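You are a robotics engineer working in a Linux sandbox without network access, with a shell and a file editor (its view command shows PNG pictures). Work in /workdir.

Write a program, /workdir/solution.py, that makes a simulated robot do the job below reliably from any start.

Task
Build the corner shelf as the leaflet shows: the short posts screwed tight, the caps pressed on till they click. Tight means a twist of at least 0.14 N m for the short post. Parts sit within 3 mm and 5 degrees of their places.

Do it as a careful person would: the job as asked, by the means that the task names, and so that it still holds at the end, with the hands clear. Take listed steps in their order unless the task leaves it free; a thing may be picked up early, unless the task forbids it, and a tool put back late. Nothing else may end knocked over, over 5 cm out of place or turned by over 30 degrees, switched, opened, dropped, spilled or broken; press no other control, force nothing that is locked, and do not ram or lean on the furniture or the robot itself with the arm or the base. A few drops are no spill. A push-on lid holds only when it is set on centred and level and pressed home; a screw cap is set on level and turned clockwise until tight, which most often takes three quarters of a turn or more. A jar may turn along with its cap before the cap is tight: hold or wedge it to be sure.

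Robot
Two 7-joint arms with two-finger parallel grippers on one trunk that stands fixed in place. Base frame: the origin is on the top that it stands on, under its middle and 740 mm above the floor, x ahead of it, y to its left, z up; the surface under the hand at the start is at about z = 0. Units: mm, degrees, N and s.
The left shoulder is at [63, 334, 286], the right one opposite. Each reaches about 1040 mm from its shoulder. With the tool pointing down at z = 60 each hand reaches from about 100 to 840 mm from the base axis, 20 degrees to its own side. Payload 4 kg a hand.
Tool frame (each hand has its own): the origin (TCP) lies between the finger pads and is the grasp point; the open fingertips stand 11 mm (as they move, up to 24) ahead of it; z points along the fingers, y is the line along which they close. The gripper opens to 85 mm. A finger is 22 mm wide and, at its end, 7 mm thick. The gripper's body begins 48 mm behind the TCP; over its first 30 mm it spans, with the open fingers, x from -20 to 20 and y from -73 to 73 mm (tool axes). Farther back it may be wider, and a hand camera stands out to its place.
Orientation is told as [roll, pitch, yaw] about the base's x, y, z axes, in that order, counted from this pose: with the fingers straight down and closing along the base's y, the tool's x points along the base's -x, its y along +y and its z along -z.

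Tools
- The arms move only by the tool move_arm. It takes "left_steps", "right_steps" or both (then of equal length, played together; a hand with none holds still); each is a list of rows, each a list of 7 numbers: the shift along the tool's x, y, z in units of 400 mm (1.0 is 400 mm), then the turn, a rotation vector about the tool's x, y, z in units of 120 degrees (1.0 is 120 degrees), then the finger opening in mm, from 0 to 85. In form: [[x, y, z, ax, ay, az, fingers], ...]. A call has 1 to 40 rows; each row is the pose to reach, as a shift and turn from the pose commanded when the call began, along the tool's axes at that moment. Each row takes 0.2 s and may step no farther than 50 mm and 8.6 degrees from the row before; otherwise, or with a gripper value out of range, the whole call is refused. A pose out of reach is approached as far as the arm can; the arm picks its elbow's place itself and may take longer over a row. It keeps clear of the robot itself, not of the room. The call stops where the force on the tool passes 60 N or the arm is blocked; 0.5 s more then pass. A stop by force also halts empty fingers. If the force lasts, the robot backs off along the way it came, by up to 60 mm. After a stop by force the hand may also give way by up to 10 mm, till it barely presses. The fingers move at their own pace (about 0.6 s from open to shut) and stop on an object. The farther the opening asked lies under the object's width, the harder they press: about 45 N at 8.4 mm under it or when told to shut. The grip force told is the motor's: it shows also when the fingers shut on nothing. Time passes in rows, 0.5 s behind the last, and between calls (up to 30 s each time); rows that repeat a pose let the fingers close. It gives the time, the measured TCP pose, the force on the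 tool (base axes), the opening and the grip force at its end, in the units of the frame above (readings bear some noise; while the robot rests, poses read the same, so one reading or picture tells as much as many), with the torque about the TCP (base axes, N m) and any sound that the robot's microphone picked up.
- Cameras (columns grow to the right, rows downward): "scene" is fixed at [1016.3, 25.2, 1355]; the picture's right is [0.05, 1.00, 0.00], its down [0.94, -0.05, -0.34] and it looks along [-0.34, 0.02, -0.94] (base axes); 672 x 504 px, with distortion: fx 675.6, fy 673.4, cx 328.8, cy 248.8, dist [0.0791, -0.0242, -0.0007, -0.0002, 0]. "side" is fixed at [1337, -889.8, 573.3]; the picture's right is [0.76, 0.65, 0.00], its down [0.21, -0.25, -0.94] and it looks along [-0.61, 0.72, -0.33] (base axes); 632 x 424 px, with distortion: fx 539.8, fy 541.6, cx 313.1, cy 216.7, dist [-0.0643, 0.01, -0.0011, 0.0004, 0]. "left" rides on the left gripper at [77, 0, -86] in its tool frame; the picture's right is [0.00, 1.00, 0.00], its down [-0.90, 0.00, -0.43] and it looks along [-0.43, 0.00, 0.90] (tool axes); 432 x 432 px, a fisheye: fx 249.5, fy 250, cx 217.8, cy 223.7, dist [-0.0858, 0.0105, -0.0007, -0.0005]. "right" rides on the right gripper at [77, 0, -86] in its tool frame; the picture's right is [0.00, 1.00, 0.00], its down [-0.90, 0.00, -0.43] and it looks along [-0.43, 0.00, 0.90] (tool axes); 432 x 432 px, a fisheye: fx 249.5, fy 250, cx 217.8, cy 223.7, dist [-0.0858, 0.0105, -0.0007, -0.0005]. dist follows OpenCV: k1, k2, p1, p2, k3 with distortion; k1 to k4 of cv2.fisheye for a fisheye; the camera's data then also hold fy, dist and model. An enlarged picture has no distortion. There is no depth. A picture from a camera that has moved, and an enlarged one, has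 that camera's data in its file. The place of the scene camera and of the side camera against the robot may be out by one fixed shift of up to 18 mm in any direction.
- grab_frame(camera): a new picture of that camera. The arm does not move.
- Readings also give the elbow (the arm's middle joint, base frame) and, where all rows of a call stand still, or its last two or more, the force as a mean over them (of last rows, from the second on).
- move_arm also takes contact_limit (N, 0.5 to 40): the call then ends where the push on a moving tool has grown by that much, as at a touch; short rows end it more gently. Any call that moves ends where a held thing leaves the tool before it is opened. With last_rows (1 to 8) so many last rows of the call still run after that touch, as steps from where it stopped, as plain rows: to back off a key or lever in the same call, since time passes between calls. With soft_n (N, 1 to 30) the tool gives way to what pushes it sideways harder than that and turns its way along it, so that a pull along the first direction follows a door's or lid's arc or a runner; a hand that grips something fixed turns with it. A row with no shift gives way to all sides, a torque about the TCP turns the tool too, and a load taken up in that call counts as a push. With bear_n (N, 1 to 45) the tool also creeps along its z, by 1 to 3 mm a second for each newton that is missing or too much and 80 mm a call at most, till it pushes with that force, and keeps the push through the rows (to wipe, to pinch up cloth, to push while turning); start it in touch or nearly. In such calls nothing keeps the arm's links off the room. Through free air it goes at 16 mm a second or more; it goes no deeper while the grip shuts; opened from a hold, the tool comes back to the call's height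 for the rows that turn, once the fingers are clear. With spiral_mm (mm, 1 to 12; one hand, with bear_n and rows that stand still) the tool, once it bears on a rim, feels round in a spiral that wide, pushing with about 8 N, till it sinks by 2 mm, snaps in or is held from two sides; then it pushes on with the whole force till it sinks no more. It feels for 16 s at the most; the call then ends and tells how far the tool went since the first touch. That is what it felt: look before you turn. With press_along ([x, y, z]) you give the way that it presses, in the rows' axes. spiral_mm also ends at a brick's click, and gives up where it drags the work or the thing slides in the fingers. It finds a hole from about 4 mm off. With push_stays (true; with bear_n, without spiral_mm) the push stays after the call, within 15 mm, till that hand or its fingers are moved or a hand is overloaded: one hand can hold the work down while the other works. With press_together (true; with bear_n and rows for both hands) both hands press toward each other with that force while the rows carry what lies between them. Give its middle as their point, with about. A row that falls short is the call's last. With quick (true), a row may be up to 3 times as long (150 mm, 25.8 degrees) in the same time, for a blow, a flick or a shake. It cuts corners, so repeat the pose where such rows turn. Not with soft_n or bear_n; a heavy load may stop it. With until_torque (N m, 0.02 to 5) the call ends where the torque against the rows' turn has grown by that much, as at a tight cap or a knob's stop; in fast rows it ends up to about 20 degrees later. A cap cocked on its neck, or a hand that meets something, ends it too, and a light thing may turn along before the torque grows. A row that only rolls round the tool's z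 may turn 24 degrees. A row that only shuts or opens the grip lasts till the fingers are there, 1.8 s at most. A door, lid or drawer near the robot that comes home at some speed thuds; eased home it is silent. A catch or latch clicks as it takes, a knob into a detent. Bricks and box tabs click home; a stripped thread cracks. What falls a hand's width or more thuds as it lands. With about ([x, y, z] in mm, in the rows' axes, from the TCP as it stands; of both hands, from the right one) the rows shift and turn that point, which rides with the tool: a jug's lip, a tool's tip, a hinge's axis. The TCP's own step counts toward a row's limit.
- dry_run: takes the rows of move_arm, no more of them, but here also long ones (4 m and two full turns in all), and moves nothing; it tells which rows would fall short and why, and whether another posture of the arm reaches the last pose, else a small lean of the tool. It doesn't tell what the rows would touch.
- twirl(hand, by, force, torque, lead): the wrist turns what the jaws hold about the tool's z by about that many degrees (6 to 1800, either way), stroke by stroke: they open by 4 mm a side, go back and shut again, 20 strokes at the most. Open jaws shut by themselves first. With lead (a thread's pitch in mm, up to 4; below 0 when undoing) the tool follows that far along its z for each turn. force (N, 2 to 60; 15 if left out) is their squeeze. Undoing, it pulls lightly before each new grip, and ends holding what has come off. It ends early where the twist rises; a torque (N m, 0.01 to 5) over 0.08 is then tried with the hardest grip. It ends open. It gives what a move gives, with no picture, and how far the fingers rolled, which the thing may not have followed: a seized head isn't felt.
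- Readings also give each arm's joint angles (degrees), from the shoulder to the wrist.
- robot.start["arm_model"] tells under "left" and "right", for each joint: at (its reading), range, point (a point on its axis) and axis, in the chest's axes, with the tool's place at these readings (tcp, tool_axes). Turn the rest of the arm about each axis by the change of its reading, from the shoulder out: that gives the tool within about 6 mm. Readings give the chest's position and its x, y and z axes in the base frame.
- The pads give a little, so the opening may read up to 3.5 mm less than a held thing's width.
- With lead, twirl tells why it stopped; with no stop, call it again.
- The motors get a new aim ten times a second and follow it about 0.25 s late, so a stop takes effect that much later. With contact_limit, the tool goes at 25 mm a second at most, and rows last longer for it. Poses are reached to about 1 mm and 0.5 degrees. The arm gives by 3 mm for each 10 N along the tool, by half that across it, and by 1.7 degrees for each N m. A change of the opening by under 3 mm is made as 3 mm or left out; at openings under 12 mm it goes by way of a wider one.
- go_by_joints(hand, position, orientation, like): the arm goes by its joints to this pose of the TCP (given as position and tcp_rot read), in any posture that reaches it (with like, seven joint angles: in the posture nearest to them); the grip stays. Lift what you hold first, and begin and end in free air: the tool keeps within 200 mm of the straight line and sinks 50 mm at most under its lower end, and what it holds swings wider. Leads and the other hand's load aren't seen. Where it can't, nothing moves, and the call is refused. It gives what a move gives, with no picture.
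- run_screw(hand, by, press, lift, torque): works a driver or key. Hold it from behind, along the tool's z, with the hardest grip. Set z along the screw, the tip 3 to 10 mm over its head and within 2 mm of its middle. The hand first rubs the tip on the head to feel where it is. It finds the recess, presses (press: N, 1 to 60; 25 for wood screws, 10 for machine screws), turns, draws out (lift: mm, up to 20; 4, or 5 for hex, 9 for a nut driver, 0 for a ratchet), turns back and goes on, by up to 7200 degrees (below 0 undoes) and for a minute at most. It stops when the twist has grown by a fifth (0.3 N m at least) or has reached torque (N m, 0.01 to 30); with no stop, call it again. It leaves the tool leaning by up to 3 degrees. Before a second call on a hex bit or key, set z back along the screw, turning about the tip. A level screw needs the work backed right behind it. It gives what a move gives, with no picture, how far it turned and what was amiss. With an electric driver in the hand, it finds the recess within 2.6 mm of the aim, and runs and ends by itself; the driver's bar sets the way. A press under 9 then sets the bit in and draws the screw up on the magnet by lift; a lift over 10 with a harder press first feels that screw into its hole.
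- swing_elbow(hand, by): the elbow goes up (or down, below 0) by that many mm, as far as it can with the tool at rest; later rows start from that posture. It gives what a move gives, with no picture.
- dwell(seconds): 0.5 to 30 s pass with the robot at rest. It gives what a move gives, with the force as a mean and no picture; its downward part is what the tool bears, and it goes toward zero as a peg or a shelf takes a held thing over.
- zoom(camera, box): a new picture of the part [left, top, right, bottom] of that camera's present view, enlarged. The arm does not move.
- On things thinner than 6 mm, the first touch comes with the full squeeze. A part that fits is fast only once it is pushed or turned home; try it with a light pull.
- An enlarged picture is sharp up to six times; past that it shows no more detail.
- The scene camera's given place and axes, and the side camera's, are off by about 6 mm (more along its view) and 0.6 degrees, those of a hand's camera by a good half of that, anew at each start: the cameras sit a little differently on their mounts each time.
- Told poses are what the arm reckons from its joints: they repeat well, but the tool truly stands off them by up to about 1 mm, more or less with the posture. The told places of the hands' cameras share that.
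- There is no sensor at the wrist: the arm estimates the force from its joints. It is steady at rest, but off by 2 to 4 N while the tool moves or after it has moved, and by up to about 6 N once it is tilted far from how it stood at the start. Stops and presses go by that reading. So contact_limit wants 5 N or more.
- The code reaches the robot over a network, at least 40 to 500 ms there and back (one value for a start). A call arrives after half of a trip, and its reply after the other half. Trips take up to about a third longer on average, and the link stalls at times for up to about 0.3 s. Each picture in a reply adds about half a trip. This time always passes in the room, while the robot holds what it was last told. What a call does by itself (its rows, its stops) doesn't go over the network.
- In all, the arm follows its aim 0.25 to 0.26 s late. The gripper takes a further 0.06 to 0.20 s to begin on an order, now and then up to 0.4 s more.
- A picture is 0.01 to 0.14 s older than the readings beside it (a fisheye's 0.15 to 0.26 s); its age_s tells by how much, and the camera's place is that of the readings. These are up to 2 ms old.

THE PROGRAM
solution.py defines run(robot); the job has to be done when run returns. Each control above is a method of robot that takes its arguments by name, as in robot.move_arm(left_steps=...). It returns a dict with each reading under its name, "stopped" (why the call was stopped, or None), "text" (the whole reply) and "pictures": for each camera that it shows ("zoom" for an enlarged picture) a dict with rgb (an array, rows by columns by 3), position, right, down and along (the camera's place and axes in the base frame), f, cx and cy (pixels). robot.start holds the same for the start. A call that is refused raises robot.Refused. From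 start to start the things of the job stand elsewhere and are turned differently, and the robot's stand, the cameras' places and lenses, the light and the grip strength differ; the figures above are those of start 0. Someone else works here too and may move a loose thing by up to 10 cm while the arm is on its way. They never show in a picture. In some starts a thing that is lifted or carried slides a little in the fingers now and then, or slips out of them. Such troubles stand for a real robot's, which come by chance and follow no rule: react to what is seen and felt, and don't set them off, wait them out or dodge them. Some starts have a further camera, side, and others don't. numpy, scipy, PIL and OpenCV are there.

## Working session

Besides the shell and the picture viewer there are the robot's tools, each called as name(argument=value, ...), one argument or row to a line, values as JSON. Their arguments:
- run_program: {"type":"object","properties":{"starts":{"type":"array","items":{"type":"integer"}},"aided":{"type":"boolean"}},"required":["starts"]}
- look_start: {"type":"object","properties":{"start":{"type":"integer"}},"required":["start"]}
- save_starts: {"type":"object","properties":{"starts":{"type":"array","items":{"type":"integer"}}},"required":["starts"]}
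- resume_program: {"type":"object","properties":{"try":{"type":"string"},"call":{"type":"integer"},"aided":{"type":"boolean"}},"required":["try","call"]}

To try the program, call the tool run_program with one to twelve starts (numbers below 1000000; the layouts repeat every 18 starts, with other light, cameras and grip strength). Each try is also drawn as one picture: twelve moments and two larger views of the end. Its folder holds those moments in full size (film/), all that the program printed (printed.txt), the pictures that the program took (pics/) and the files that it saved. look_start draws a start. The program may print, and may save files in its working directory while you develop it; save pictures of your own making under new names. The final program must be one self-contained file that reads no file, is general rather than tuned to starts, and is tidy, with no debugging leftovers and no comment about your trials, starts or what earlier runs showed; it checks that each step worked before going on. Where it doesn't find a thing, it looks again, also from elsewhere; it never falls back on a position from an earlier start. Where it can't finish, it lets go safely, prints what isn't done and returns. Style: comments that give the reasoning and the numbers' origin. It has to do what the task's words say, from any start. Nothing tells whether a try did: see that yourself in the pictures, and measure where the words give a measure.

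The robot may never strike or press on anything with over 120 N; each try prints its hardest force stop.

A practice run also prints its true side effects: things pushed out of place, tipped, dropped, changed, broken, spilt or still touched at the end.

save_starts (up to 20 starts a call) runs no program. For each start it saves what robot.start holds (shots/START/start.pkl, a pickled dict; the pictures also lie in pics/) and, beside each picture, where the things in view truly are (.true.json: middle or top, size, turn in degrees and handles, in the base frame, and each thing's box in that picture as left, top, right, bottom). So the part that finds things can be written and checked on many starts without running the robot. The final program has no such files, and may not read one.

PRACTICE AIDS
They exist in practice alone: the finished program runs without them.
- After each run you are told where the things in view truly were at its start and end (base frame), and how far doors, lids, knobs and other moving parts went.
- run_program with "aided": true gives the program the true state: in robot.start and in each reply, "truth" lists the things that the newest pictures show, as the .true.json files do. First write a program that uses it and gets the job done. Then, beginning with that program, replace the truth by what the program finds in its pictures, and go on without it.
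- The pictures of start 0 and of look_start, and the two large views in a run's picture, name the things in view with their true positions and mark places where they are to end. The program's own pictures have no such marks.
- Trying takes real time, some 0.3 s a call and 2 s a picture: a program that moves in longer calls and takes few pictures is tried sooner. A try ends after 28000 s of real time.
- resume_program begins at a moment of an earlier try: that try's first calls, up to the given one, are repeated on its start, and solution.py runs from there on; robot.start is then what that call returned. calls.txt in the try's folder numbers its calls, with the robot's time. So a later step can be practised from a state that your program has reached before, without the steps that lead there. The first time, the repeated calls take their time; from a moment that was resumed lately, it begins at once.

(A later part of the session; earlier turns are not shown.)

run_program(
  starts=[600,601,602,603,604,605,606,607,608,609,610,611],
)

```text
start 600: the program ran to its end; ended at 1767 s after 897 calls; force stops 0; side effects: none; picture: runs/045_start600/film.png
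truly, at the start (base frame, mm): holed tier middle [450.0, -290.0, 53.0], turned 90.0 degrees; holed tier middle [450.0, 220.0, 53.0], turned 90.0 degrees; long post middle [600.0, 170.0, 72.0], turned 90.0 degrees; long post middle [600.0, 235.0, 72.0], turned 90.0 degrees; long post middle [600.0, 300.0, 72.0], turned 90.0 degrees; short post middle [683.0, -201.0, 15.0], turned -57.0 degrees; post cap middle [535.0, -393.0, 24.0], turned -132.0 degrees; short post middle [646.0, -428.0, 27.0], turned 88.0 degrees; post cap middle [685.0, -105.0, 9.0], turned -160.0 degrees; short post middle [562.0, -163.0, 27.0], turned 142.0 degrees; post cap middle [554.0, 167.0, 24.0], turned -52.0 degrees; corner shelf leaflet middle [194.0, -37.0, 133.0], turned 92.0 degrees; studded bottom tier middle [450.0, -35.0, 32.0], turned 90.0 degrees; corner shelf kit board middle [495.0, -35.0, 20.0], turned 90.0 degrees
truly, at the end (base frame, mm): holed tier middle [450.0, -36.0, 219.0], turned 89.0 degrees; holed tier middle [450.0, -36.0, 115.0], turned 89.0 degrees; long post middle [505.0, -95.0, 168.0], turned 70.0 degrees; long post middle [392.0, 22.0, 168.0], turned 70.0 degrees; long post middle [390.0, -94.0, 168.0], turned 52.0 degrees; short post middle [390.0, -94.0, 80.0], turned -45.0 degrees; post cap middle [505.0, -95.0, 225.0], turned -77.0 degrees; short post middle [391.0, 21.0, 80.0], turned -46.0 degrees; post cap middle [392.0, 22.0, 225.0], turned 62.0 degrees; short post middle [505.0, -95.0, 80.0], turned -53.0 degrees; post cap middle [390.0, -94.0, 225.0], turned 107.0 degrees; seat cover middle [289.0, 569.0, 58.0], its own corners [[418.0, 686.0, 59.0], [170.0, 691.0, 59.0], [163.0, 458.0, 59.0], [411.0, 454.0, 59.0]], 100% lying open; stool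 seat board middle [290.0, 570.0, 49.0], turned 180.0 degrees
truly, parts that move: island right top drawer slides from 0 (shut) to 351 (open) mm: 0 at the start, 0 to 0 on the way, 0 at the end

start 601: the program ran to its end; ended at 1736 s after 872 calls; force stops 0; side effects: none; picture: runs/045_start601/film.png
truly, at the start (base frame, mm): holed tier middle [450.0, -190.0, 53.0], turned 90.0 degrees; holed tier middle [450.0, 320.0, 53.0], turned 90.0 degrees; long post middle [600.0, 270.0, 72.0], turned 90.0 degrees; long post middle [600.0, 335.0, 72.0], turned 90.0 degrees; long post middle [600.0, 400.0, 72.0], turned 90.0 degrees; short post middle [487.0, -55.0, 27.0], turned 95.0 degrees; post cap middle [513.0, -130.0, 24.0], turned -173.0 degrees; short post middle [616.0, -279.0, 27.0], turned 162.0 degrees; post cap middle [677.0, 244.0, 9.0], turned 153.0 degrees; short post middle [705.0, 83.0, 12.0], turned 91.0 degrees; post cap middle [548.0, 191.0, 24.0], turned 45.0 degrees; studded bottom tier middle [450.0, 65.0, 32.0], turned 90.0 degrees; corner shelf kit board middle [495.0, 65.0, 20.0], turned 90.0 degrees; corner shelf leaflet middle [193.0, 54.0, 133.0], turned 93.0 degrees
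truly, at the end (base frame, mm): holed tier middle [449.0, 65.0, 219.0], turned 90.0 degrees; holed tier middle [450.0, 65.0, 115.0], turned 91.0 degrees; long post middle [390.0, 120.0, 168.0], turned 31.0 degrees; long post middle [506.0, 6.0, 168.0], turned 51.0 degrees; long post middle [391.0, 5.0, 168.0], turned 46.0 degrees; short post middle [390.0, 120.0, 80.0], turned -75.0 degrees; post cap middle [390.0, 120.0, 225.0], turned -163.0 degrees; short post middle [506.0, 7.0, 80.0], turned -103.0 degrees; post cap middle [391.0, 5.0, 225.0], turned -179.0 degrees; short post middle [391.0, 5.0, 80.0], turned 17.0 degrees; post cap middle [506.0, 6.0, 225.0], turned 123.0 degrees; seat cover middle [289.0, 669.0, 58.0], its own corners [[418.0, 786.0, 59.0], [170.0, 791.0, 59.0], [163.0, 558.0, 59.0], [411.0, 554.0, 59.0]], 100% lying open; stool seat board middle [290.0, 670.0, 49.0], turned 180.0 degrees
truly, parts that move: island right top drawer slides from 0 (shut) to 351 (open) mm: 0 at the start, 0 to 0 on the way, 0 at the end

start 602: the program ran to its end; ended at 1571 s after 856 calls; force stops 0; side effects: none; picture: runs/045_start602/film.png
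truly, at the start (base frame, mm): holed tier middle [450.0, -190.0, 53.0], turned 90.0 degrees; holed tier middle [450.0, 320.0, 53.0], turned 90.0 degrees; long post middle [600.0, 270.0, 72.0], turned 90.0 degrees; long post middle [600.0, 335.0, 72.0], turned 90.0 degrees; long post middle [600.0, 400.0, 72.0], turned 90.0 degrees; short post middle [678.0, -92.0, 12.0], turned -14.0 degrees; post cap middle [624.0, -39.0, 24.0], turned -65.0 degrees; short post middle [501.0, -62.0, 27.0], turned 92.0 degrees; post cap middle [572.0, 83.0, 24.0], turned 117.0 degrees; short post middle [646.0, 62.0, 27.0], turned 163.0 degrees; post cap middle [600.0, 227.0, 24.0], turned -86.0 degrees; studded bottom tier middle [450.0, 65.0, 32.0], turned 90.0 degrees; corner shelf kit board middle [495.0, 65.0, 20.0], turned 90.0 degrees; corner shelf leaflet middle [195.0, 48.0, 133.0], turned 91.0 degrees
truly, at the end (base frame, mm): holed tier middle [450.0, 65.0, 219.0], turned 89.0 degrees; holed tier middle [450.0, 66.0, 115.0], turned 90.0 degrees; long post middle [391.0, 122.0, 168.0], turned 60.0 degrees; long post middle [505.0, 6.0, 168.0], turned 48.0 degrees; long post middle [390.0, 7.0, 168.0], turned 41.0 degrees; short post middle [505.0, 6.0, 80.0], turned -94.0 degrees; post cap middle [505.0, 6.0, 225.0], turned -31.0 degrees; short post middle [391.0, 122.0, 80.0], turned -76.0 degrees; post cap middle [391.0, 122.0, 225.0], turned -30.0 degrees; short post middle [390.0, 7.0, 80.0], turned 75.0 degrees; post cap middle [390.0, 7.0, 225.0], turned 110.0 degrees; seat cover middle [289.0, 669.0, 58.0], its own corners [[418.0, 786.0, 59.0], [170.0, 791.0, 59.0], [163.0, 558.0, 59.0], [411.0, 554.0, 59.0]], 100% lying open; stool seat board middle [290.0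, 670.0, 49.0], turned 180.0 degrees
truly, parts that move: first panel cam turns from 0 (shut) to 170 (open) degrees: -0 at the start, -0 to -0 on the way, -0 at the end; island right top drawer slides from 0 (shut) to 351 (open) mm: 0 at the start, 0 to 0 on the way, 0 at the end

start 603: the program ran to its end; ended at 2362 s after 1264 calls; force stops 0; side effects: none; picture: runs/045_start603/film.png
truly, at the start (base frame, mm): holed tier middle [450.0, -190.0, 53.0], turned 90.0 degrees; holed tier middle [450.0, 320.0, 53.0], turned 90.0 degrees; long post middle [600.0, 270.0, 72.0], turned 90.0 degrees; long post middle [600.0, 335.0, 72.0], turned 90.0 degrees; long post middle [600.0, 400.0, 72.0], turned 90.0 degrees; short post middle [608.0, -22.0, 27.0], turned 158.0 degrees; post cap middle [669.0, 65.0, 15.0], turned -46.0 degrees; short post middle [682.0, -272.0, 16.0], turned -65.0 degrees; post cap middle [555.0, 230.0, 24.0], turned 54.0 degrees; short post middle [571.0, -92.0, 27.0], turned 102.0 degrees; post cap middle [645.0, -172.0, 24.0], turned 35.0 degrees; seat cover middle [289.0, 669.0, 58.0], its own corners [[418.0, 786.0, 59.0], [170.0, 791.0, 59.0], [163.0, 558.0, 59.0], [411.0, 554.0, 59.0]], 100% lying open; stool seat board middle [290.0, 670.0, 49.0], turned 180.0 degrees; cordless stapler middle [322.0, 940.0, 67.0], turned -177.0 degrees; cordless stapler trigger middle [320.0, 921.0, 67.0], slid to -0.0 (shut 0.0, open 7.0); studded bottom tier middle [450.0, 65.0, 32.0], turned 90.0 degrees
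truly, at the end (base frame, mm): holed tier middle [449.0, 67.0, 219.0], turned 91.0 degrees; holed tier middle [449.0, 68.0, 115.0], turned 90.0 degrees; long post middle [506.0, 9.0, 168.0], turned 79.0 degrees; long post middle [390.0, 122.0, 168.0], turned -60.0 degrees; long post middle [391.0, 8.0, 168.0], turned 49.0 degrees; short post middle [390.0, 123.0, 80.0], turned -44.0 degrees; post cap middle [390.0, 122.0, 225.0], turned -44.0 degrees; short post middle [391.0, 8.0, 80.0], turned -43.0 degrees; post cap middle [391.0, 8.0, 225.0], turned 45.0 degrees; short post middle [506.0, 9.0, 80.0], turned -101.0 degrees; post cap middle [506.0, 9.0, 225.0], turned 77.0 degrees; seat cover middle [289.0, 669.0, 58.0], its own corners [[418.0, 786.0, 59.0], [170.0, 791.0, 59.0], [163.0, 558.0, 59.0], [411.0, 554.0, 59.0]], 100% lying open; stool seat board middle [290.0, 670.0, 49.0], turned 180.0 degrees
truly, parts that move: cordless stapler trigger slides from 0 (shut) to 7 (open) mm: -0 at the start, -0 to -0 on the way, -0 at the end; cordless stapler pack release tab turns from 0 (shut) to 10 (open) degrees: -0 at the start, -0 to -0 on the way, -0 at the end; island right top drawer slides from 0 (shut) to 351 (open) mm: 0 at the start, 0 to 0 on the way, 0 at the end

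start 604: the program ran to its end; ended at 1337 s after 786 calls; force stops 0; side effects: none; picture: runs/045_start604/film.png
truly, at the start (base frame, mm): holed tier middle [450.0, -240.0, 53.0], turned 90.0 degrees; holed tier middle [450.0, 270.0, 53.0], turned 90.0 degrees; long post middle [600.0, 220.0, 72.0], turned 90.0 degrees; long post middle [600.0, 285.0, 72.0], turned 90.0 degrees; long post middle [600.0, 350.0, 72.0], turned 90.0 degrees; short post middle [594.0, -373.0, 27.0], turned -82.0 degrees; post cap middle [537.0, -215.0, 24.0], turned 107.0 degrees; short post middle [619.0, -126.0, 27.0], turned -75.0 degrees; post cap middle [545.0, -148.0, 24.0], turned 47.0 degrees; short post middle [629.0, -47.0, 27.0], turned 125.0 degrees; post cap middle [642.0, 197.0, 24.0], turned -67.0 degrees; studded bottom tier middle [450.0, 15.0, 32.0], turned 90.0 degrees; corner shelf kit board middle [495.0, 15.0, 20.0], turned 90.0 degrees; corner shelf leaflet middle [210.0, 15.0, 133.0], turned 90.0 degrees
truly, at the end (base frame, mm): holed tier middle [449.0, 15.0, 219.0], turned 90.0 degrees; holed tier middle [449.0, 15.0, 115.0], turned 90.0 degrees; long post middle [389.0, 71.0, 168.0], turned 69.0 degrees; long post middle [505.0, -43.0, 168.0], turned 50.0 degrees; long post middle [390.0, -44.0, 168.0], turned 54.0 degrees; short post middle [390.0, -44.0, 80.0], turned -31.0 degrees; post cap middle [505.0, -43.0, 225.0], turned 149.0 degrees; short post middle [505.0, -44.0, 80.0], turned -90.0 degrees; post cap middle [389.0, 71.0, 225.0], turned -28.0 degrees; short post middle [390.0, 71.0, 80.0], turned -63.0 degrees; post cap middle [390.0, -44.0, 225.0], turned -31.0 degrees; seat cover middle [289.0, 619.0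, 58.0], its own corners [[418.0, 736.0, 59.0], [170.0, 741.0, 59.0], [163.0, 508.0, 59.0], [411.0, 504.0, 59.0]], 100% lying open; stool seat board middle [290.0, 620.0, 49.0], turned 180.0 degrees

start 605: the program ran to its end; ended at 1809 s after 862 calls; force stops 0; side effects: none; picture: runs/045_start605/film.png
truly, at the start (base frame, mm): holed tier middle [450.0, -190.0, 53.0], turned 90.0 degrees; holed tier middle [450.0, 320.0, 53.0], turned 90.0 degrees; long post middle [600.0, 270.0, 72.0], turned 90.0 degrees; long post middle [600.0, 335.0, 72.0], turned 90.0 degrees; long post middle [600.0, 400.0, 72.0], turned 90.0 degrees; short post middle [688.0, 19.0, 12.0], turned 7.0 degrees; post cap middle [613.0, -59.0, 24.0], turned -44.0 degrees; short post middle [537.0, -329.0, 27.0], turned -7.0 degrees; post cap middle [549.0, 296.0, 24.0], turned -165.0 degrees; short post middle [655.0, -284.0, 27.0], turned -55.0 degrees; post cap middle [673.0, -47.0, 9.0], turned 150.0 degrees; studded bottom tier middle [450.0, 65.0, 32.0], turned 90.0 degrees; corner shelf kit board middle [495.0, 65.0, 20.0], turned 90.0 degrees; corner shelf leaflet middle [191.0, 61.0, 133.0], turned 89.0 degrees
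truly, at the end (base frame, mm): holed tier middle [450.0, 64.0, 219.0], turned 90.0 degrees; holed tier middle [451.0, 65.0, 115.0], turned 89.0 degrees; long post middle [392.0, 121.0, 168.0], turned 69.0 degrees; long post middle [506.0, 5.0, 168.0], turned 55.0 degrees; long post middle [391.0, 5.0, 168.0], turned 49.0 degrees; short post middle [506.0, 5.0, 80.0], turned -45.0 degrees; post cap middle [506.0, 5.0, 225.0], turned -13.0 degrees; short post middle [392.0, 121.0, 80.0], turned -75.0 degrees; post cap middle [391.0, 5.0, 225.0], turned -20.0 degrees; short post middle [391.0, 6.0, 80.0], turned -53.0 degrees; post cap middle [392.0, 121.0, 225.0], turned -29.0 degrees; seat cover middle [288.0, 669.0, 58.0], its own corners [[418.0, 786.0, 59.0], [170.0, 791.0, 59.0], [163.0, 559.0, 59.0], [411.0, 554.0, 59.0]], 100% lying open; stool seat board middle [290.0, 670.0, 49.0], turned 180.0 degrees
truly, parts that move: island right top drawer slides from 0 (shut) to 351 (open) mm: 0 at the start, 0 to 0 on the way, 0 at the end

start 606: the program ran to its end; ended at 1746 s after 852 calls; force stops 0; side effects: none; picture: runs/045_start606/film.png
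truly, at the start (base frame, mm): holed tier middle [400.0, -240.0, 53.0], turned 90.0 degrees; holed tier middle [400.0, 270.0, 53.0], turned 90.0 degrees; long post middle [550.0, 220.0, 72.0], turned 90.0 degrees; long post middle [550.0, 285.0, 72.0], turned 90.0 degrees; long post middle [550.0, 350.0, 72.0], turned 90.0 degrees; short post middle [404.0, -110.0, 27.0], turned 112.0 degrees; post cap middle [628.0, 241.0, 9.0], turned -75.0 degrees; short post middle [632.0, -341.0, 15.0], turned 60.0 degrees; post cap middle [532.0, -186.0, 24.0], turned -140.0 degrees; short post middle [581.0, -92.0, 27.0], turned -56.0 degrees; post cap middle [446.0, -132.0, 24.0], turned 2.0 degrees; studded bottom tier middle [400.0, 15.0, 32.0], turned 90.0 degrees; corner shelf kit board middle [445.0, 15.0, 20.0], turned 90.0 degrees; corner shelf leaflet middle [160.0, 15.0, 133.0], turned 90.0 degrees
truly, at the end (base frame, mm): holed tier middle [400.0, 14.0, 219.0], turned 90.0 degrees; holed tier middle [401.0, 15.0, 115.0], turned 90.0 degrees; long post middle [341.0, 71.0, 168.0], turned 75.0 degrees; long post middle [456.0, -45.0, 168.0], turned 50.0 degrees; long post middle [341.0, -45.0, 168.0], turned 51.0 degrees; short post middle [341.0, 70.0, 80.0], turned -76.0 degrees; post cap middle [341.0, -45.0, 225.0], turned -60.0 degrees; short post middle [341.0, -45.0, 80.0], turned -17.0 degrees; post cap middle [456.0, -45.0, 225.0], turned 169.0 degrees; short post middle [456.0, -45.0, 80.0], turned -76.0 degrees; post cap middle [341.0, 71.0, 225.0], turned -103.0 degrees; seat cover middle [238.0, 619.0, 58.0], its own corners [[368.0, 736.0, 59.0], [120.0, 741.0, 59.0], [113.0, 509.0, 59.0], [361.0, 504.0, 59.0]], 100% lying open; stool seat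 board middle [240.0, 620.0, 49.0], turned 180.0 degrees
truly, parts that move: island right top drawer slides from 0 (shut) to 351 (open) mm: 0 at the start, 0 to 0 on the way, 0 at the end

start 607: the program ran to its end; ended at 1487 s after 844 calls; force stops 0; side effects: none; picture: runs/045_start607/film.png
truly, at the start (base frame, mm): holed tier middle [450.0, -190.0, 53.0], turned 90.0 degrees; holed tier middle [450.0, 320.0, 53.0], turned 90.0 degrees; long post middle [600.0, 270.0, 72.0], turned 90.0 degrees; long post middle [600.0, 335.0, 72.0], turned 90.0 degrees; long post middle [600.0, 400.0, 72.0], turned 90.0 degrees; short post middle [535.0, -322.0, 27.0], turned -158.0 degrees; post cap middle [683.0, -130.0, 9.0], turned -172.0 degrees; short post middle [635.0, 30.0, 27.0], turned 81.0 degrees; post cap middle [638.0, -254.0, 24.0], turned 24.0 degrees; short post middle [590.0, -363.0, 12.0], turned 15.0 degrees; post cap middle [574.0, -164.0, 24.0], turned 29.0 degrees; studded bottom tier middle [450.0, 65.0, 32.0], turned 90.0 degrees; corner shelf kit board middle [495.0, 65.0, 20.0], turned 90.0 degrees; corner shelf leaflet middle [185.0, 45.0, 133.0], turned 88.0 degrees
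truly, at the end (base frame, mm): holed tier middle [450.0, 66.0, 219.0], turned 90.0 degrees; holed tier middle [450.0, 66.0, 115.0], turned 91.0 degrees; long post middle [390.0, 121.0, 168.0], turned 55.0 degrees; long post middle [506.0, 7.0, 168.0], turned 55.0 degrees; long post middle [391.0, 6.0, 168.0], turned 54.0 degrees; short post middle [390.0, 121.0, 80.0], turned -44.0 degrees; post cap middle [390.0, 121.0, 225.0], turned 40.0 degrees; short post middle [391.0, 6.0, 80.0], turned 31.0 degrees; post cap middle [391.0, 6.0, 225.0], turned -178.0 degrees; short post middle [506.0, 7.0, 80.0], turned -99.0 degrees; post cap middle [506.0, 7.0, 225.0], turned 64.0 degrees; seat cover middle [289.0, 669.0, 58.0], its own corners [[418.0, 786.0, 59.0], [170.0, 791.0, 59.0], [163.0, 558.0, 59.0], [411.0, 554.0, 59.0]], 100% lying open; stool seat board middle [290.0, 670.0, 49.0], turned 180.0 degrees
truly, parts that move: island right top drawer slides from 0 (shut) to 351 (open) mm: 0 at the start, 0 to 0 on the way, 0 at the end

start 608: the program ran to its end; ended at 1626 s after 798 calls; force stops 0; side effects: none; picture: runs/045_start608/film.png
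truly, at the start (base frame, mm): holed tier middle [450.0, -190.0, 53.0], turned 90.0 degrees; holed tier middle [450.0, 320.0, 53.0], turned 90.0 degrees; long post middle [600.0, 270.0, 72.0], turned 90.0 degrees; long post middle [600.0, 335.0, 72.0], turned 90.0 degrees; long post middle [600.0, 400.0, 72.0], turned 90.0 degrees; short post middle [641.0, -307.0, 27.0], turned 149.0 degrees; post cap middle [685.0, -191.0, 9.0], turned 24.0 degrees; short post middle [576.0, -166.0, 27.0], turned 48.0 degrees; post cap middle [569.0, 165.0, 24.0], turned 7.0 degrees; short post middle [550.0, -321.0, 27.0], turned 113.0 degrees; post cap middle [616.0, 174.0, 24.0], turned 81.0 degrees; corner shelf leaflet middle [168.0, 21.0, 133.0], turned 89.0 degrees; studded bottom tier middle [450.0, 65.0, 32.0], turned 90.0 degrees; corner shelf kit board middle [495.0, 65.0, 20.0], turned 90.0 degrees
truly, at the end (base frame, mm): holed tier middle [449.0, 65.0, 115.0], turned 90.0 degrees; holed tier middle [449.0, 65.0, 219.0], turned 90.0 degrees; long post middle [390.0, 121.0, 168.0], turned 68.0 degrees; long post middle [505.0, 6.0, 168.0], turned 126.0 degrees; long post middle [390.0, 5.0, 168.0], turned 52.0 degrees; short post middle [390.0, 6.0, 80.0], turned -15.0 degrees; post cap middle [390.0, 121.0, 225.0], turned -15.0 degrees; short post middle [505.0, 6.0, 80.0], turned -134.0 degrees; post cap middle [390.0, 5.0, 225.0], turned 161.0 degrees; short post middle [390.0, 121.0, 80.0], turned -21.0 degrees; post cap middle [505.0, 6.0, 225.0], turned 156.0 degrees; seat cover middle [288.0, 669.0, 58.0], its own corners [[418.0, 786.0, 59.0], [170.0, 791.0, 59.0], [163.0, 559.0, 59.0], [411.0, 554.0, 59.0]], 100% lying open; stool seat board middle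 [290.0, 670.0, 49.0], turned 180.0 degrees
truly, parts that move: first panel cam turns from 0 (shut) to 170 (open) degrees: -0 at the start, -0 to -0 on the way, -0 at the end; island right top drawer slides from 0 (shut) to 351 (open) mm: 0 at the start, 0 to 0 on the way, 0 at the end

start 609: the program ran to its end; ended at 2021 s after 899 calls; force stops 0; side effects: none; picture: runs/045_start609/film.png
truly, at the start (base frame, mm): holed tier middle [450.0, -190.0, 53.0], turned 90.0 degrees; holed tier middle [450.0, 320.0, 53.0], turned 90.0 degrees; long post middle [600.0, 270.0, 72.0], turned 90.0 degrees; long post middle [600.0, 335.0, 72.0], turned 90.0 degrees; long post middle [600.0, 400.0, 72.0], turned 90.0 degrees; short post middle [565.0, -267.0, 27.0], turned 47.0 degrees; post cap middle [579.0, 20.0, 24.0], turned 166.0 degrees; short post middle [568.0, -381.0, 12.0], turned -87.0 degrees; post cap middle [697.0, 53.0, 9.0], turned -101.0 degrees; short post middle [629.0, -139.0, 27.0], turned -129.0 degrees; post cap middle [641.0, 152.0, 24.0], turned 6.0 degrees; studded bottom tier middle [450.0, 65.0, 32.0], turned 90.0 degrees; corner shelf kit board middle [495.0, 65.0, 20.0], turned 90.0 degrees; corner shelf leaflet middle [195.0, 55.0, 133.0], turned 89.0 degrees
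truly, at the end (base frame, mm): holed tier middle [451.0, 65.0, 115.0], turned 90.0 degrees; holed tier middle [451.0, 65.0, 219.0], turned 90.0 degrees; long post middle [391.0, 121.0, 168.0], turned 67.0 degrees; long post middle [506.0, 6.0, 168.0], turned 45.0 degrees; long post middle [391.0, 6.0, 168.0], turned 50.0 degrees; short post middle [391.0, 121.0, 80.0], turned -75.0 degrees; post cap middle [506.0, 6.0, 225.0], turned -89.0 degrees; short post middle [391.0, 6.0, 80.0], turned 168.0 degrees; post cap middle [391.0, 121.0, 225.0], turned 20.0 degrees; short post middle [506.0, 6.0, 80.0], turned -69.0 degrees; post cap middle [391.0, 6.0, 225.0], turned 109.0 degrees; seat cover middle [289.0, 669.0, 58.0], its own corners [[418.0, 786.0, 59.0], [170.0, 791.0, 59.0], [163.0, 558.0, 59.0], [411.0, 554.0, 59.0]], 100% lying open; stool seat board middle [290.0, 670.0, 49.0], turned 180.0 degrees
truly, parts that move: island right top drawer slides from 0 (shut) to 351 (open) mm: 0 at the start, 0 to 0 on the way, 0 at the end; first panel cam turns from 0 (shut) to 170 (open) degrees: -0 at the start, -0 to -0 on the way, -0 at the end

start 610: the program ran to its end; ended at 1844 s after 840 calls; force stops 0; side effects: none; picture: runs/045_start610/film.png
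truly, at the start (base frame, mm): holed tier middle [450.0, -190.0, 53.0], turned 90.0 degrees; holed tier middle [450.0, 320.0, 53.0], turned 90.0 degrees; long post middle [600.0, 270.0, 72.0], turned 90.0 degrees; long post middle [600.0, 335.0, 72.0], turned 90.0 degrees; long post middle [600.0, 400.0, 72.0], turned 90.0 degrees; short post middle [640.0, -58.0, 27.0], turned -119.0 degrees; post cap middle [548.0, -104.0, 24.0], turned 96.0 degrees; short post middle [564.0, 32.0, 27.0], turned 155.0 degrees; post cap middle [498.0, -123.0, 24.0], turned 64.0 degrees; short post middle [694.0, 77.0, 12.0], turned -24.0 degrees; post cap middle [484.0, 428.0, 24.0], turned 40.0 degrees; studded bottom tier middle [450.0, 65.0, 32.0], turned 90.0 degrees; corner shelf kit board middle [495.0, 65.0, 20.0], turned 90.0 degrees; corner shelf leaflet middle [190.0, 53.0, 133.0], turned 89.0 degrees
truly, at the end (base frame, mm): holed tier middle [451.0, 65.0, 219.0], turned 90.0 degrees; holed tier middle [450.0, 64.0, 115.0], turned 90.0 degrees; long post middle [391.0, 121.0, 168.0], turned 61.0 degrees; long post middle [506.0, 6.0, 168.0], turned 47.0 degrees; long post middle [391.0, 6.0, 168.0], turned 53.0 degrees; short post middle [391.0, 6.0, 80.0], turned -28.0 degrees; post cap middle [391.0, 6.0, 225.0], turned -63.0 degrees; short post middle [391.0, 121.0, 80.0], turned 16.0 degrees; post cap middle [506.0, 6.0, 225.0], turned 94.0 degrees; short post middle [506.0, 6.0, 80.0], turned -14.0 degrees; post cap middle [391.0, 121.0, 225.0], turned -45.0 degrees; seat cover middle [289.0, 669.0, 58.0], its own corners [[418.0, 786.0, 59.0], [170.0, 791.0, 59.0], [163.0, 558.0, 59.0], [411.0, 554.0, 59.0]], 100% lying open; stool seat board middle [290.0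, 670.0, 49.0], turned 180.0 degrees
truly, parts that move: island right top drawer slides from 0 (shut) to 351 (open) mm: 0 at the start, 0 to 0 on the way, 0 at the end

start 611: the program ran to its end; ended at 1573 s after 828 calls; force stops 0; side effects: none; picture: runs/045_start611/film.png
truly, at the start (base frame, mm): holed tier middle [450.0, -190.0, 53.0], turned 90.0 degrees; holed tier middle [450.0, 320.0, 53.0], turned 90.0 degrees; long post middle [600.0, 270.0, 72.0], turned 90.0 degrees; long post middle [600.0, 335.0, 72.0], turned 90.0 degrees; long post middle [600.0, 400.0, 72.0], turned 90.0 degrees; short post middle [582.0, 18.0, 27.0], turned -168.0 degrees; post cap middle [545.0, -132.0, 24.0], turned 6.0 degrees; short post middle [685.0, -319.0, 15.0], turned -55.0 degrees; post cap middle [576.0, -69.0, 24.0], turned 124.0 degrees; short post middle [646.0, -31.0, 27.0], turned 131.0 degrees; post cap middle [548.0, 426.0, 24.0], turned 163.0 degrees; studded bottom tier middle [450.0, 65.0, 32.0], turned 90.0 degrees; corner shelf kit board middle [495.0, 65.0, 20.0], turned 90.0 degrees; corner shelf leaflet middle [200.0, 62.0, 133.0], turned 91.0 degrees
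truly, at the end (base frame, mm): holed tier middle [450.0, 65.0, 115.0], turned 90.0 degrees; holed tier middle [449.0, 66.0, 219.0], turned 90.0 degrees; long post middle [390.0, 122.0, 168.0], turned 58.0 degrees; long post middle [505.0, 7.0, 168.0], turned 51.0 degrees; long post middle [390.0, 6.0, 168.0], turned 46.0 degrees; short post middle [390.0, 122.0, 80.0], turned 15.0 degrees; post cap middle [390.0, 122.0, 225.0], turned -43.0 degrees; short post middle [390.0, 7.0, 80.0], turned -44.0 degrees; post cap middle [505.0, 7.0, 225.0], turned 21.0 degrees; short post middle [505.0, 7.0, 80.0], turned -74.0 degrees; post cap middle [390.0, 6.0, 225.0], turned 136.0 degrees; seat cover middle [288.0, 669.0, 58.0], its own corners [[418.0, 786.0, 59.0], [170.0, 791.0, 59.0], [163.0, 559.0, 59.0], [411.0, 554.0, 59.0]], 100% lying open; stool seat board middle [290.0, 670.0, 49.0], turned 180.0 degrees
truly, parts that move: island right top drawer slides from 0 (shut) to 351 (open) mm: 0 at the start, 0 to 0 on the way, 0 at the end
```

```bash
cd /workdir; for s in $(seq 600 611); do echo "$s: printed=[$(cat runs/045_start$s/printed.txt | head -c 200)] twirls=$(grep -c twirl runs/045_start$s/calls.txt)"; done; ls runs/045_start603; head -5 runs/045_start603/calls.txt; grep -n twirl runs/045_start603/calls.txt | cut -c1-220
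```

```text
600: printed=[] twirls=9
601: printed=[] twirls=9
602: printed=[] twirls=9
603: printed=[] twirls=9
604: printed=[] twirls=9
605: printed=[] twirls=9
606: printed=[] twirls=9
607: printed=[] twirls=9
608: printed=[] twirls=9
609: printed=[] twirls=9
610: printed=[] twirls=9
611: printed=[] twirls=9
calls.txt
film
film.png
pics
printed.txt
solution.py
1 1.5 s move_arm
2 8.8 s go_by_joints
3 10.5 s move_arm
4 18.6 s go_by_joints
5 19.0 s zoom
180:180 340.0 s twirl
181:181 402.9 s twirl
182:182 414.6 s twirl
266:266 617.2 s twirl
267:267 667.6 s twirl
268:268 679.2 s twirl
325:325 850.0 s twirl
326:326 900.0 s twirl
327:327 911.6 s twirl
```

View /workdir/runs/045_start603/film.png

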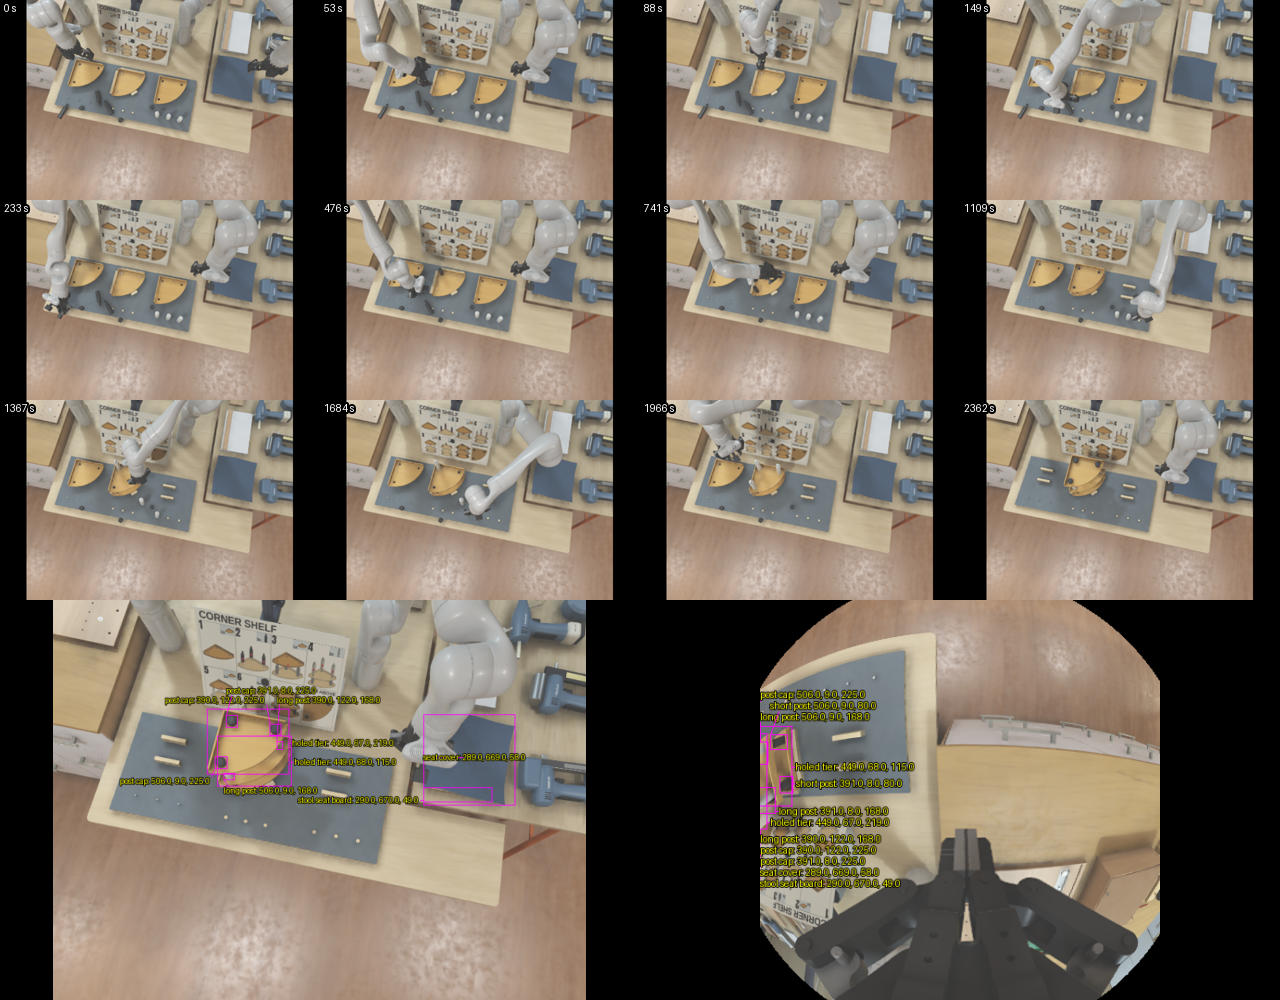

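```bash
cd /workdir && awk '{k=$4; if(k!=p){ if(p!="") printf "%s×%d ", p, n; if(k=="go_by_joints"||$1%40<2) printf "[%s@%s] ", $1,$2; n=0}; p=k; n++}' runs/045_start603/calls.txt | sed 's/move_arm/m/g; s/dry_run/d/g; s/dwell/w/g; s/zoom/z/g; s/×1 / /g' | fold -w 220 | sed -n 4,14p; ls runs/045_start603/pics | wc -l; cat zp.py
```

```text
z d m w z m d m w z m×4 d m d m w z w z m×9 d m w [320@771.7] z [321@773.5] m×4 twirl×3 m×2 d m w z×3 d m w z×3 d m d m w z×3 d m w z×3 m d m w [360@950.2] z×3 m×10 d m w z×3 d m w z×3 m d m w z×3 m×6 d m [400@1000.2] w 
[401@1000.6] z×3 d m w z×3 d m w z d m w z m d m w z×3 m×6 d m w z×3 m×4 [441@1054.2] w z×3 m×2 d m w z×3 d m w z×3 d m w z d m w z m d m×2 w z m×6 d [480@1108.2] m [481@1108.6] d m w z w z m×7 d m w z×3 d m w z×3 d m w 
z d m w z m d m×2 w z [520@1175.6] m×5 d m d m w m×3 d m w z×4 d m w z×3 d m w z×3 d m z×4 d m [560@1235.8] w [561@1236.0] z d m w z d m w z d m w z d m w z d m w z d m w z d m w z d m d m w z d m w z [600@1297.2] d [601
@1301.0] m w z d m w z d m w z d m w z d m d m w z d m w z d m×2 w z d m w z d m w z d [640@1360.7] m [641@1362.1] w z d m w z d m w z d m d m w z d m w z d m d m w z d m w z d m d m w z d m w [680@1422.3] z [681@1424.6]
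 d m d m w z d m w z d m w z d m w z d m w z d m w z d m d m w z d m w z d m d [720@1489.8] m [721@1491.1] w z d m w z d m d m w z d m w z d m w z d m w z d m w z d m w z d m d m w z d [760@1551.3] m [761@1552.6] w z d m
 w z d m w z d m w z d m w z d m d m w z d m w z d m w z d m w z d m w [800@1612.5] z [801@1612.9] d m w z d m d m w z d m w z d m w z d m w z d m w z d m w z d m w z d m w z m [840@1672.5] d [841@1677.9] m×2 w z m×6 d m
 d m w z w z m×9 d m w z×3 d m w z×3 [880@1738.0] w [881@1739.1] m×3 d m w z×4 d m w z×3 d m w z×3 d m z×4 d m w z d m w z d m w [920@1794.5] z [921@1795.0] d m w z d m w z d m w z d m w z d m w z d m w z d m w z m d m×2
 w z m×6 [961@1876.7] d m×2 w z m×4 d m w z d m w z m d m×2 w z m×6 d m w z w z m×9 d m w z×3 d m w z×3 d m d m w z×3 d m w z×3 d m w z d m w z m [1040@2006.7] d [1041@2009.3] m w z×3 m×6 d m w z×3 m×3 w z×3 m×2 d m w z×
3 d m w z×3 d [1080@2061.3] m [1081@2061.7] d m w z d m w z m d m×2 w z m×6 d m w z w z m×10 d m×9 d m w z×3 d m w z×3 d m d m w z d m w z m d m×2 w z m×5 [1160@2202.4] d [1161@2204.0] m d m w z w z m×7 d m×10 d m w z×3 
d m w z×3 d m [1200@2259.6] d [1201@2263.2] m w z d m d m w z m d m×2 w z m×5 d m d m w z w z m×10 d [1240@2327.9] m×9 d m w z×3 d m w z×3 w d m 636
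import sys,glob
run=sys.argv[1]
calls=[int(l.split()[0]) for l in open(f'runs/{run}/calls.txt') if l.split()[-1]=='zoom']
pics=sorted(glob.glob(f'runs/{run}/pics/*_zoom.png'),key=lambda p:int(p.split('/')[-1].split('_')[0]))
m=dict(zip(calls,pics))
print(' '.join(m[int(c)] for c in sys.argv[2:]))
```

```bash
cd /workdir && sed -n 343,400p runs/045_start603/calls.txt | awk '{printf "%s:%s ", $1, substr($4,1,3)}'; cat > solution.py <<'EOF'
def run(robot):
    r = robot.zoom(camera="scene", box=[0, 0, 600, 480])
    for t in r.get("truth", []):
        if "tier" in t["name"] or "short" in t["name"]:
            print(t["name"], t.get("centre"), t.get("yaw"))
EOF
```

```text
343:mov 344:dry 345:mov 346:dwe 347:zoo 348:zoo 349:zoo 350:dry 351:mov 352:dwe 353:zoo 354:zoo 355:zoo 356:mov 357:dry 358:mov 359:dwe 360:zoo 361:zoo 362:zoo 363:mov 364:mov 365:mov 366:mov 367:mov 368:mov 369:mov 370:mov 371:mov 372:mov 373:dry 374:mov 375:dwe 376:zoo 377:zoo 378:zoo 379:dry 380:mov 381:dwe 382:zoo 383:zoo 384:zoo 385:mov 386:dry 387:mov 388:dwe 389:zoo 390:zoo 391:zoo 392:mov 393:mov 394:mov 395:mov 396:mov 397:mov 398:dry 399:mov 400:dwe 
```

resume_program(
  try="045_start603",
  call=358,
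  aided=true,
)

```text
start 603: the program ran to its end; ended at 949 s after 1 calls; force stops 0; side effects: none; picture: runs/046_start603/film.png
truly, at the start (base frame, mm): holed tier middle [450.0, -190.0, 53.0], turned 90.0 degrees; holed tier middle [450.0, 320.0, 53.0], turned 90.0 degrees; long post middle [600.0, 270.0, 72.0], turned 90.0 degrees; long post middle [600.0, 335.0, 72.0], turned 90.0 degrees; long post middle [600.0, 400.0, 72.0], turned 90.0 degrees; short post middle [608.0, -22.0, 27.0], turned 158.0 degrees; post cap middle [669.0, 65.0, 15.0], turned -46.0 degrees; short post middle [682.0, -272.0, 16.0], turned -65.0 degrees; post cap middle [555.0, 230.0, 24.0], turned 54.0 degrees; short post middle [571.0, -92.0, 27.0], turned 102.0 degrees; post cap middle [645.0, -172.0, 24.0], turned 35.0 degrees; seat cover middle [289.0, 669.0, 58.0], its own corners [[418.0, 786.0, 59.0], [170.0, 791.0, 59.0], [163.0, 558.0, 59.0], [411.0, 554.0, 59.0]], 100% lying open; stool seat board middle [290.0, 670.0, 49.0], turned 180.0 degrees; cordless stapler middle [322.0, 940.0, 67.0], turned -177.0 degrees; cordless stapler trigger middle [320.0, 921.0, 67.0], slid to -0.0 (shut 0.0, open 7.0); studded bottom tier middle [450.0, 65.0, 32.0], turned 90.0 degrees
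truly, at the end (base frame, mm): holed tier middle [450.0, -190.0, 53.0], turned 90.0 degrees; holed tier middle [450.0, 320.0, 53.0], turned 90.0 degrees; long post middle [600.0, 270.0, 72.0], turned 90.0 degrees; long post middle [600.0, 335.0, 72.0], turned 90.0 degrees; long post middle [600.0, 400.0, 72.0], turned 90.0 degrees; short post middle [391.0, 120.0, 80.0], turned -44.0 degrees; post cap middle [669.0, 66.0, 15.0], turned -48.0 degrees; short post middle [394.0, 5.0, 80.0], turned -42.0 degrees; post cap middle [555.0, 230.0, 24.0], turned 54.0 degrees; short post middle [509.0, 8.0, 80.0], turned -101.0 degrees; post cap middle [645.0, -172.0, 24.0], turned 35.0 degrees; studded bottom tier middle [451.0, 65.0, 32.0], turned 91.0 degrees; corner shelf kit board middle [495.0, 65.0, 20.0], turned 90.0 degrees; corner shelf leaflet middle [172.0, 55.0, 133.0], turned 89.0 degrees; trolley kit board middle [280.0, 90.0, -180.0], turned 90.0 degrees; divider kit board middle [280.0, 90.0, -289.0], turned 90.0 degrees
truly, parts that move: cordless stapler trigger slides from 0 (shut) to 7 (open) mm: -0 at the start, -0 to -0 on the way, -0 at the end; cordless stapler pack release tab turns from 0 (shut) to 10 (open) degrees: -0 at the start, -0 to -0 on the way, -0 at the end
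holed tier [450.0, -190.0, 53.0] 90.0
holed tier [450.0, 320.0, 53.0] 90.0
short post [391.0, 120.0, 80.0] -44.0
short post [394.0, 5.0, 80.0] -42.0
short post [509.0, 8.0, 80.0] -101.0
studded bottom tier [451.0, 65.0, 32.0] 91.0
```

resume_program(
  try="045_start603",
  call=384,
  aided=true,
)

```text
start 603: the program ran to its end; ended at 978 s after 1 calls; force stops 0; side effects: none; picture: runs/047_start603/film.png
truly, at the start (base frame, mm): holed tier middle [450.0, -190.0, 53.0], turned 90.0 degrees; holed tier middle [450.0, 320.0, 53.0], turned 90.0 degrees; long post middle [600.0, 270.0, 72.0], turned 90.0 degrees; long post middle [600.0, 335.0, 72.0], turned 90.0 degrees; long post middle [600.0, 400.0, 72.0], turned 90.0 degrees; short post middle [608.0, -22.0, 27.0], turned 158.0 degrees; post cap middle [669.0, 65.0, 15.0], turned -46.0 degrees; short post middle [682.0, -272.0, 16.0], turned -65.0 degrees; post cap middle [555.0, 230.0, 24.0], turned 54.0 degrees; short post middle [571.0, -92.0, 27.0], turned 102.0 degrees; post cap middle [645.0, -172.0, 24.0], turned 35.0 degrees; seat cover middle [289.0, 669.0, 58.0], its own corners [[418.0, 786.0, 59.0], [170.0, 791.0, 59.0], [163.0, 558.0, 59.0], [411.0, 554.0, 59.0]], 100% lying open; stool seat board middle [290.0, 670.0, 49.0], turned 180.0 degrees; cordless stapler middle [322.0, 940.0, 67.0], turned -177.0 degrees; cordless stapler trigger middle [320.0, 921.0, 67.0], slid to -0.0 (shut 0.0, open 7.0); studded bottom tier middle [450.0, 65.0, 32.0], turned 90.0 degrees
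truly, at the end (base frame, mm): holed tier middle [450.0, -191.0, 53.0], turned 90.0 degrees; holed tier middle [450.0, 319.0, 53.0], turned 90.0 degrees; long post middle [600.0, 270.0, 72.0], turned 90.0 degrees; long post middle [600.0, 335.0, 72.0], turned 90.0 degrees; long post middle [600.0, 400.0, 72.0], turned 90.0 degrees; short post middle [392.0, 121.0, 80.0], turned -45.0 degrees; post cap middle [669.0, 66.0, 15.0], turned -48.0 degrees; short post middle [391.0, 6.0, 80.0], turned -44.0 degrees; post cap middle [555.0, 230.0, 24.0], turned 54.0 degrees; short post middle [506.0, 5.0, 80.0], turned -102.0 degrees; post cap middle [645.0, -172.0, 24.0], turned 35.0 degrees; studded bottom tier middle [451.0, 65.0, 32.0], turned 89.0 degrees; corner shelf leaflet middle [172.0, 55.0, 133.0], turned 89.0 degrees; corner shelf kit board middle [495.0, 65.0, 20.0], turned 90.0 degrees
truly, parts that move: cordless stapler trigger slides from 0 (shut) to 7 (open) mm: -0 at the start, -0 to -0 on the way, -0 at the end
holed tier [450.0, -191.0, 53.0] 90.0
holed tier [450.0, 319.0, 53.0] 90.0
short post [392.0, 121.0, 80.0] -45.0
short post [391.0, 6.0, 80.0] -44.0
short post [506.0, 5.0, 80.0] -102.0
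studded bottom tier [451.0, 65.0, 32.0] 89.0
```

resume_program(
  try="045_start603",
  call=410,
  aided=true,
)

```text
start 603: the program ran to its end; ended at 1009 s after 1 calls; force stops 0; side effects: none; picture: runs/048_start603/film.png
truly, at the start (base frame, mm): holed tier middle [450.0, -190.0, 53.0], turned 90.0 degrees; holed tier middle [450.0, 320.0, 53.0], turned 90.0 degrees; long post middle [600.0, 270.0, 72.0], turned 90.0 degrees; long post middle [600.0, 335.0, 72.0], turned 90.0 degrees; long post middle [600.0, 400.0, 72.0], turned 90.0 degrees; short post middle [608.0, -22.0, 27.0], turned 158.0 degrees; post cap middle [669.0, 65.0, 15.0], turned -46.0 degrees; short post middle [682.0, -272.0, 16.0], turned -65.0 degrees; post cap middle [555.0, 230.0, 24.0], turned 54.0 degrees; short post middle [571.0, -92.0, 27.0], turned 102.0 degrees; post cap middle [645.0, -172.0, 24.0], turned 35.0 degrees; seat cover middle [289.0, 669.0, 58.0], its own corners [[418.0, 786.0, 59.0], [170.0, 791.0, 59.0], [163.0, 558.0, 59.0], [411.0, 554.0, 59.0]], 100% lying open; stool seat board middle [290.0, 670.0, 49.0], turned 180.0 degrees; cordless stapler middle [322.0, 940.0, 67.0], turned -177.0 degrees; cordless stapler trigger middle [320.0, 921.0, 67.0], slid to -0.0 (shut 0.0, open 7.0); studded bottom tier middle [450.0, 65.0, 32.0], turned 90.0 degrees
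truly, at the end (base frame, mm): holed tier middle [450.0, -191.0, 53.0], turned 90.0 degrees; holed tier middle [450.0, 319.0, 53.0], turned 90.0 degrees; long post middle [600.0, 270.0, 72.0], turned 90.0 degrees; long post middle [600.0, 335.0, 72.0], turned 90.0 degrees; long post middle [600.0, 400.0, 72.0], turned 90.0 degrees; short post middle [391.0, 121.0, 80.0], turned -45.0 degrees; post cap middle [669.0, 66.0, 15.0], turned -48.0 degrees; short post middle [391.0, 6.0, 80.0], turned -43.0 degrees; post cap middle [555.0, 230.0, 24.0], turned 54.0 degrees; short post middle [506.0, 6.0, 80.0], turned -102.0 degrees; post cap middle [645.0, -172.0, 24.0], turned 35.0 degrees; studded bottom tier middle [450.0, 65.0, 32.0], turned 90.0 degrees; corner shelf leaflet middle [172.0, 55.0, 133.0], turned 89.0 degrees; corner shelf kit board middle [495.0, 65.0, 20.0], turned 90.0 degrees
truly, parts that move: cordless stapler trigger slides from 0 (shut) to 7 (open) mm: -0 at the start, -0 to -0 on the way, -0 at the end
holed tier [450.0, -191.0, 53.0] 90.0
holed tier [450.0, 319.0, 53.0] 90.0
short post [391.0, 121.0, 80.0] -45.0
short post [391.0, 6.0, 80.0] -43.0
short post [506.0, 6.0, 80.0] -102.0
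studded bottom tier [450.0, 65.0, 32.0] 90.0
```

resume_program(
  try="045_start603",
  call=1036,
  aided=true,
)

```text
start 603: the program ran to its end; ended at 2006 s after 1 calls; force stops 2, the hardest at 66 N; side effects: cor long1 on the floor; picture: runs/049_start603/film.png
truly, at the start (base frame, mm): holed tier middle [450.0, -190.0, 53.0], turned 90.0 degrees; holed tier middle [450.0, 320.0, 53.0], turned 90.0 degrees; long post middle [600.0, 270.0, 72.0], turned 90.0 degrees; long post middle [600.0, 335.0, 72.0], turned 90.0 degrees; long post middle [600.0, 400.0, 72.0], turned 90.0 degrees; short post middle [608.0, -22.0, 27.0], turned 158.0 degrees; post cap middle [669.0, 65.0, 15.0], turned -46.0 degrees; short post middle [682.0, -272.0, 16.0], turned -65.0 degrees; post cap middle [555.0, 230.0, 24.0], turned 54.0 degrees; short post middle [571.0, -92.0, 27.0], turned 102.0 degrees; post cap middle [645.0, -172.0, 24.0], turned 35.0 degrees; seat cover middle [289.0, 669.0, 58.0], its own corners [[418.0, 786.0, 59.0], [170.0, 791.0, 59.0], [163.0, 558.0, 59.0], [411.0, 554.0, 59.0]], 100% lying open; stool seat board middle [290.0, 670.0, 49.0], turned 180.0 degrees; cordless stapler middle [322.0, 940.0, 67.0], turned -177.0 degrees; cordless stapler trigger middle [320.0, 921.0, 67.0], slid to -0.0 (shut 0.0, open 7.0); studded bottom tier middle [450.0, 65.0, 32.0], turned 90.0 degrees
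truly, at the end (base frame, mm): holed tier middle [450.0, -190.0, 53.0], turned 90.0 degrees; holed tier middle [609.0, 122.0, 113.0], turned -19.0 degrees; long post middle [949.0, 127.0, -728.0], turned 57.0 degrees; long post middle [294.0, 413.0, 18.0], turned 73.0 degrees; long post middle [578.0, 198.0, 168.0], turned -62.0 degrees; short post middle [678.0, 160.0, 71.0], turned -154.0 degrees; post cap middle [670.0, 66.0, 15.0], turned -48.0 degrees; short post middle [570.0, 197.0, 80.0], turned -152.0 degrees; post cap middle [584.0, 245.0, 24.0], turned 99.0 degrees; short post middle [532.0, 89.0, 84.0], turned 149.0 degrees; post cap middle [645.0, -172.0, 24.0], turned 35.0 degrees; first panel cam middle [100.0, -500.0, 96.0], turned to -0.0 degrees (shut 0.0, open 170.0); corner shelf leaflet middle [172.0, 55.0, 133.0], turned 89.0 degrees
truly, parts that move: cordless stapler trigger slides from 0 (shut) to 7 (open) mm: -0 at the start, -0 to -0 on the way, -0 at the end; first panel cam turns from 0 (shut) to 170 (open) degrees: -0 at the start, -0 to -0 on the way, -0 at the end; island right top drawer slides from 0 (shut) to 351 (open) mm: 0 at the start, 0 to 0 on the way, 0 at the end
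holed tier [450.0, -190.0, 53.0] 90.0
holed tier [609.0, 122.0, 113.0] -19.0
short post [678.0, 160.0, 71.0] -154.0
short post [570.0, 197.0, 80.0] -152.0
short post [532.0, 89.0, 84.0] 149.0
```

```bash
cd /workdir && ls runs/042_start500/state_* | tr '\n' ' '; grep "=== WORK 8" -B1 runs/042_start50[0-5]/log.txt | grep STATE
```

```text
runs/042_start500/state_c137.pkl runs/042_start500/state_c196.pkl runs/042_start500/state_c256.pkl runs/042_start500/state_c313.pkl runs/042_start500/state_c403.pkl runs/042_start500/state_c448.pkl runs/042_start500/state_c492.pkl runs/042_start500/state_c537.pkl runs/042_start500/state_c600.pkl runs/042_start500/state_c669.pkl runs/042_start500/state_c727.pkl runs/042_start500/state_c787.pkl runs/042_start500/state_f623.pkl runs/042_start500/state_f873.pkl runs/042_start500/log.txt- 1056/1496 STATE c537 call 537
runs/042_start501/log.txt- 1116/1592 STATE c585 call 585
runs/042_start502/log.txt- 1164/1620 STATE c640 call 640
runs/042_start503/log.txt- 1184/1828 STATE c632 call 632
runs/042_start504/log.txt- 1354/1945 STATE c634 call 634
runs/042_start505/log.txt- 1193/1721 STATE c640 call 640
```

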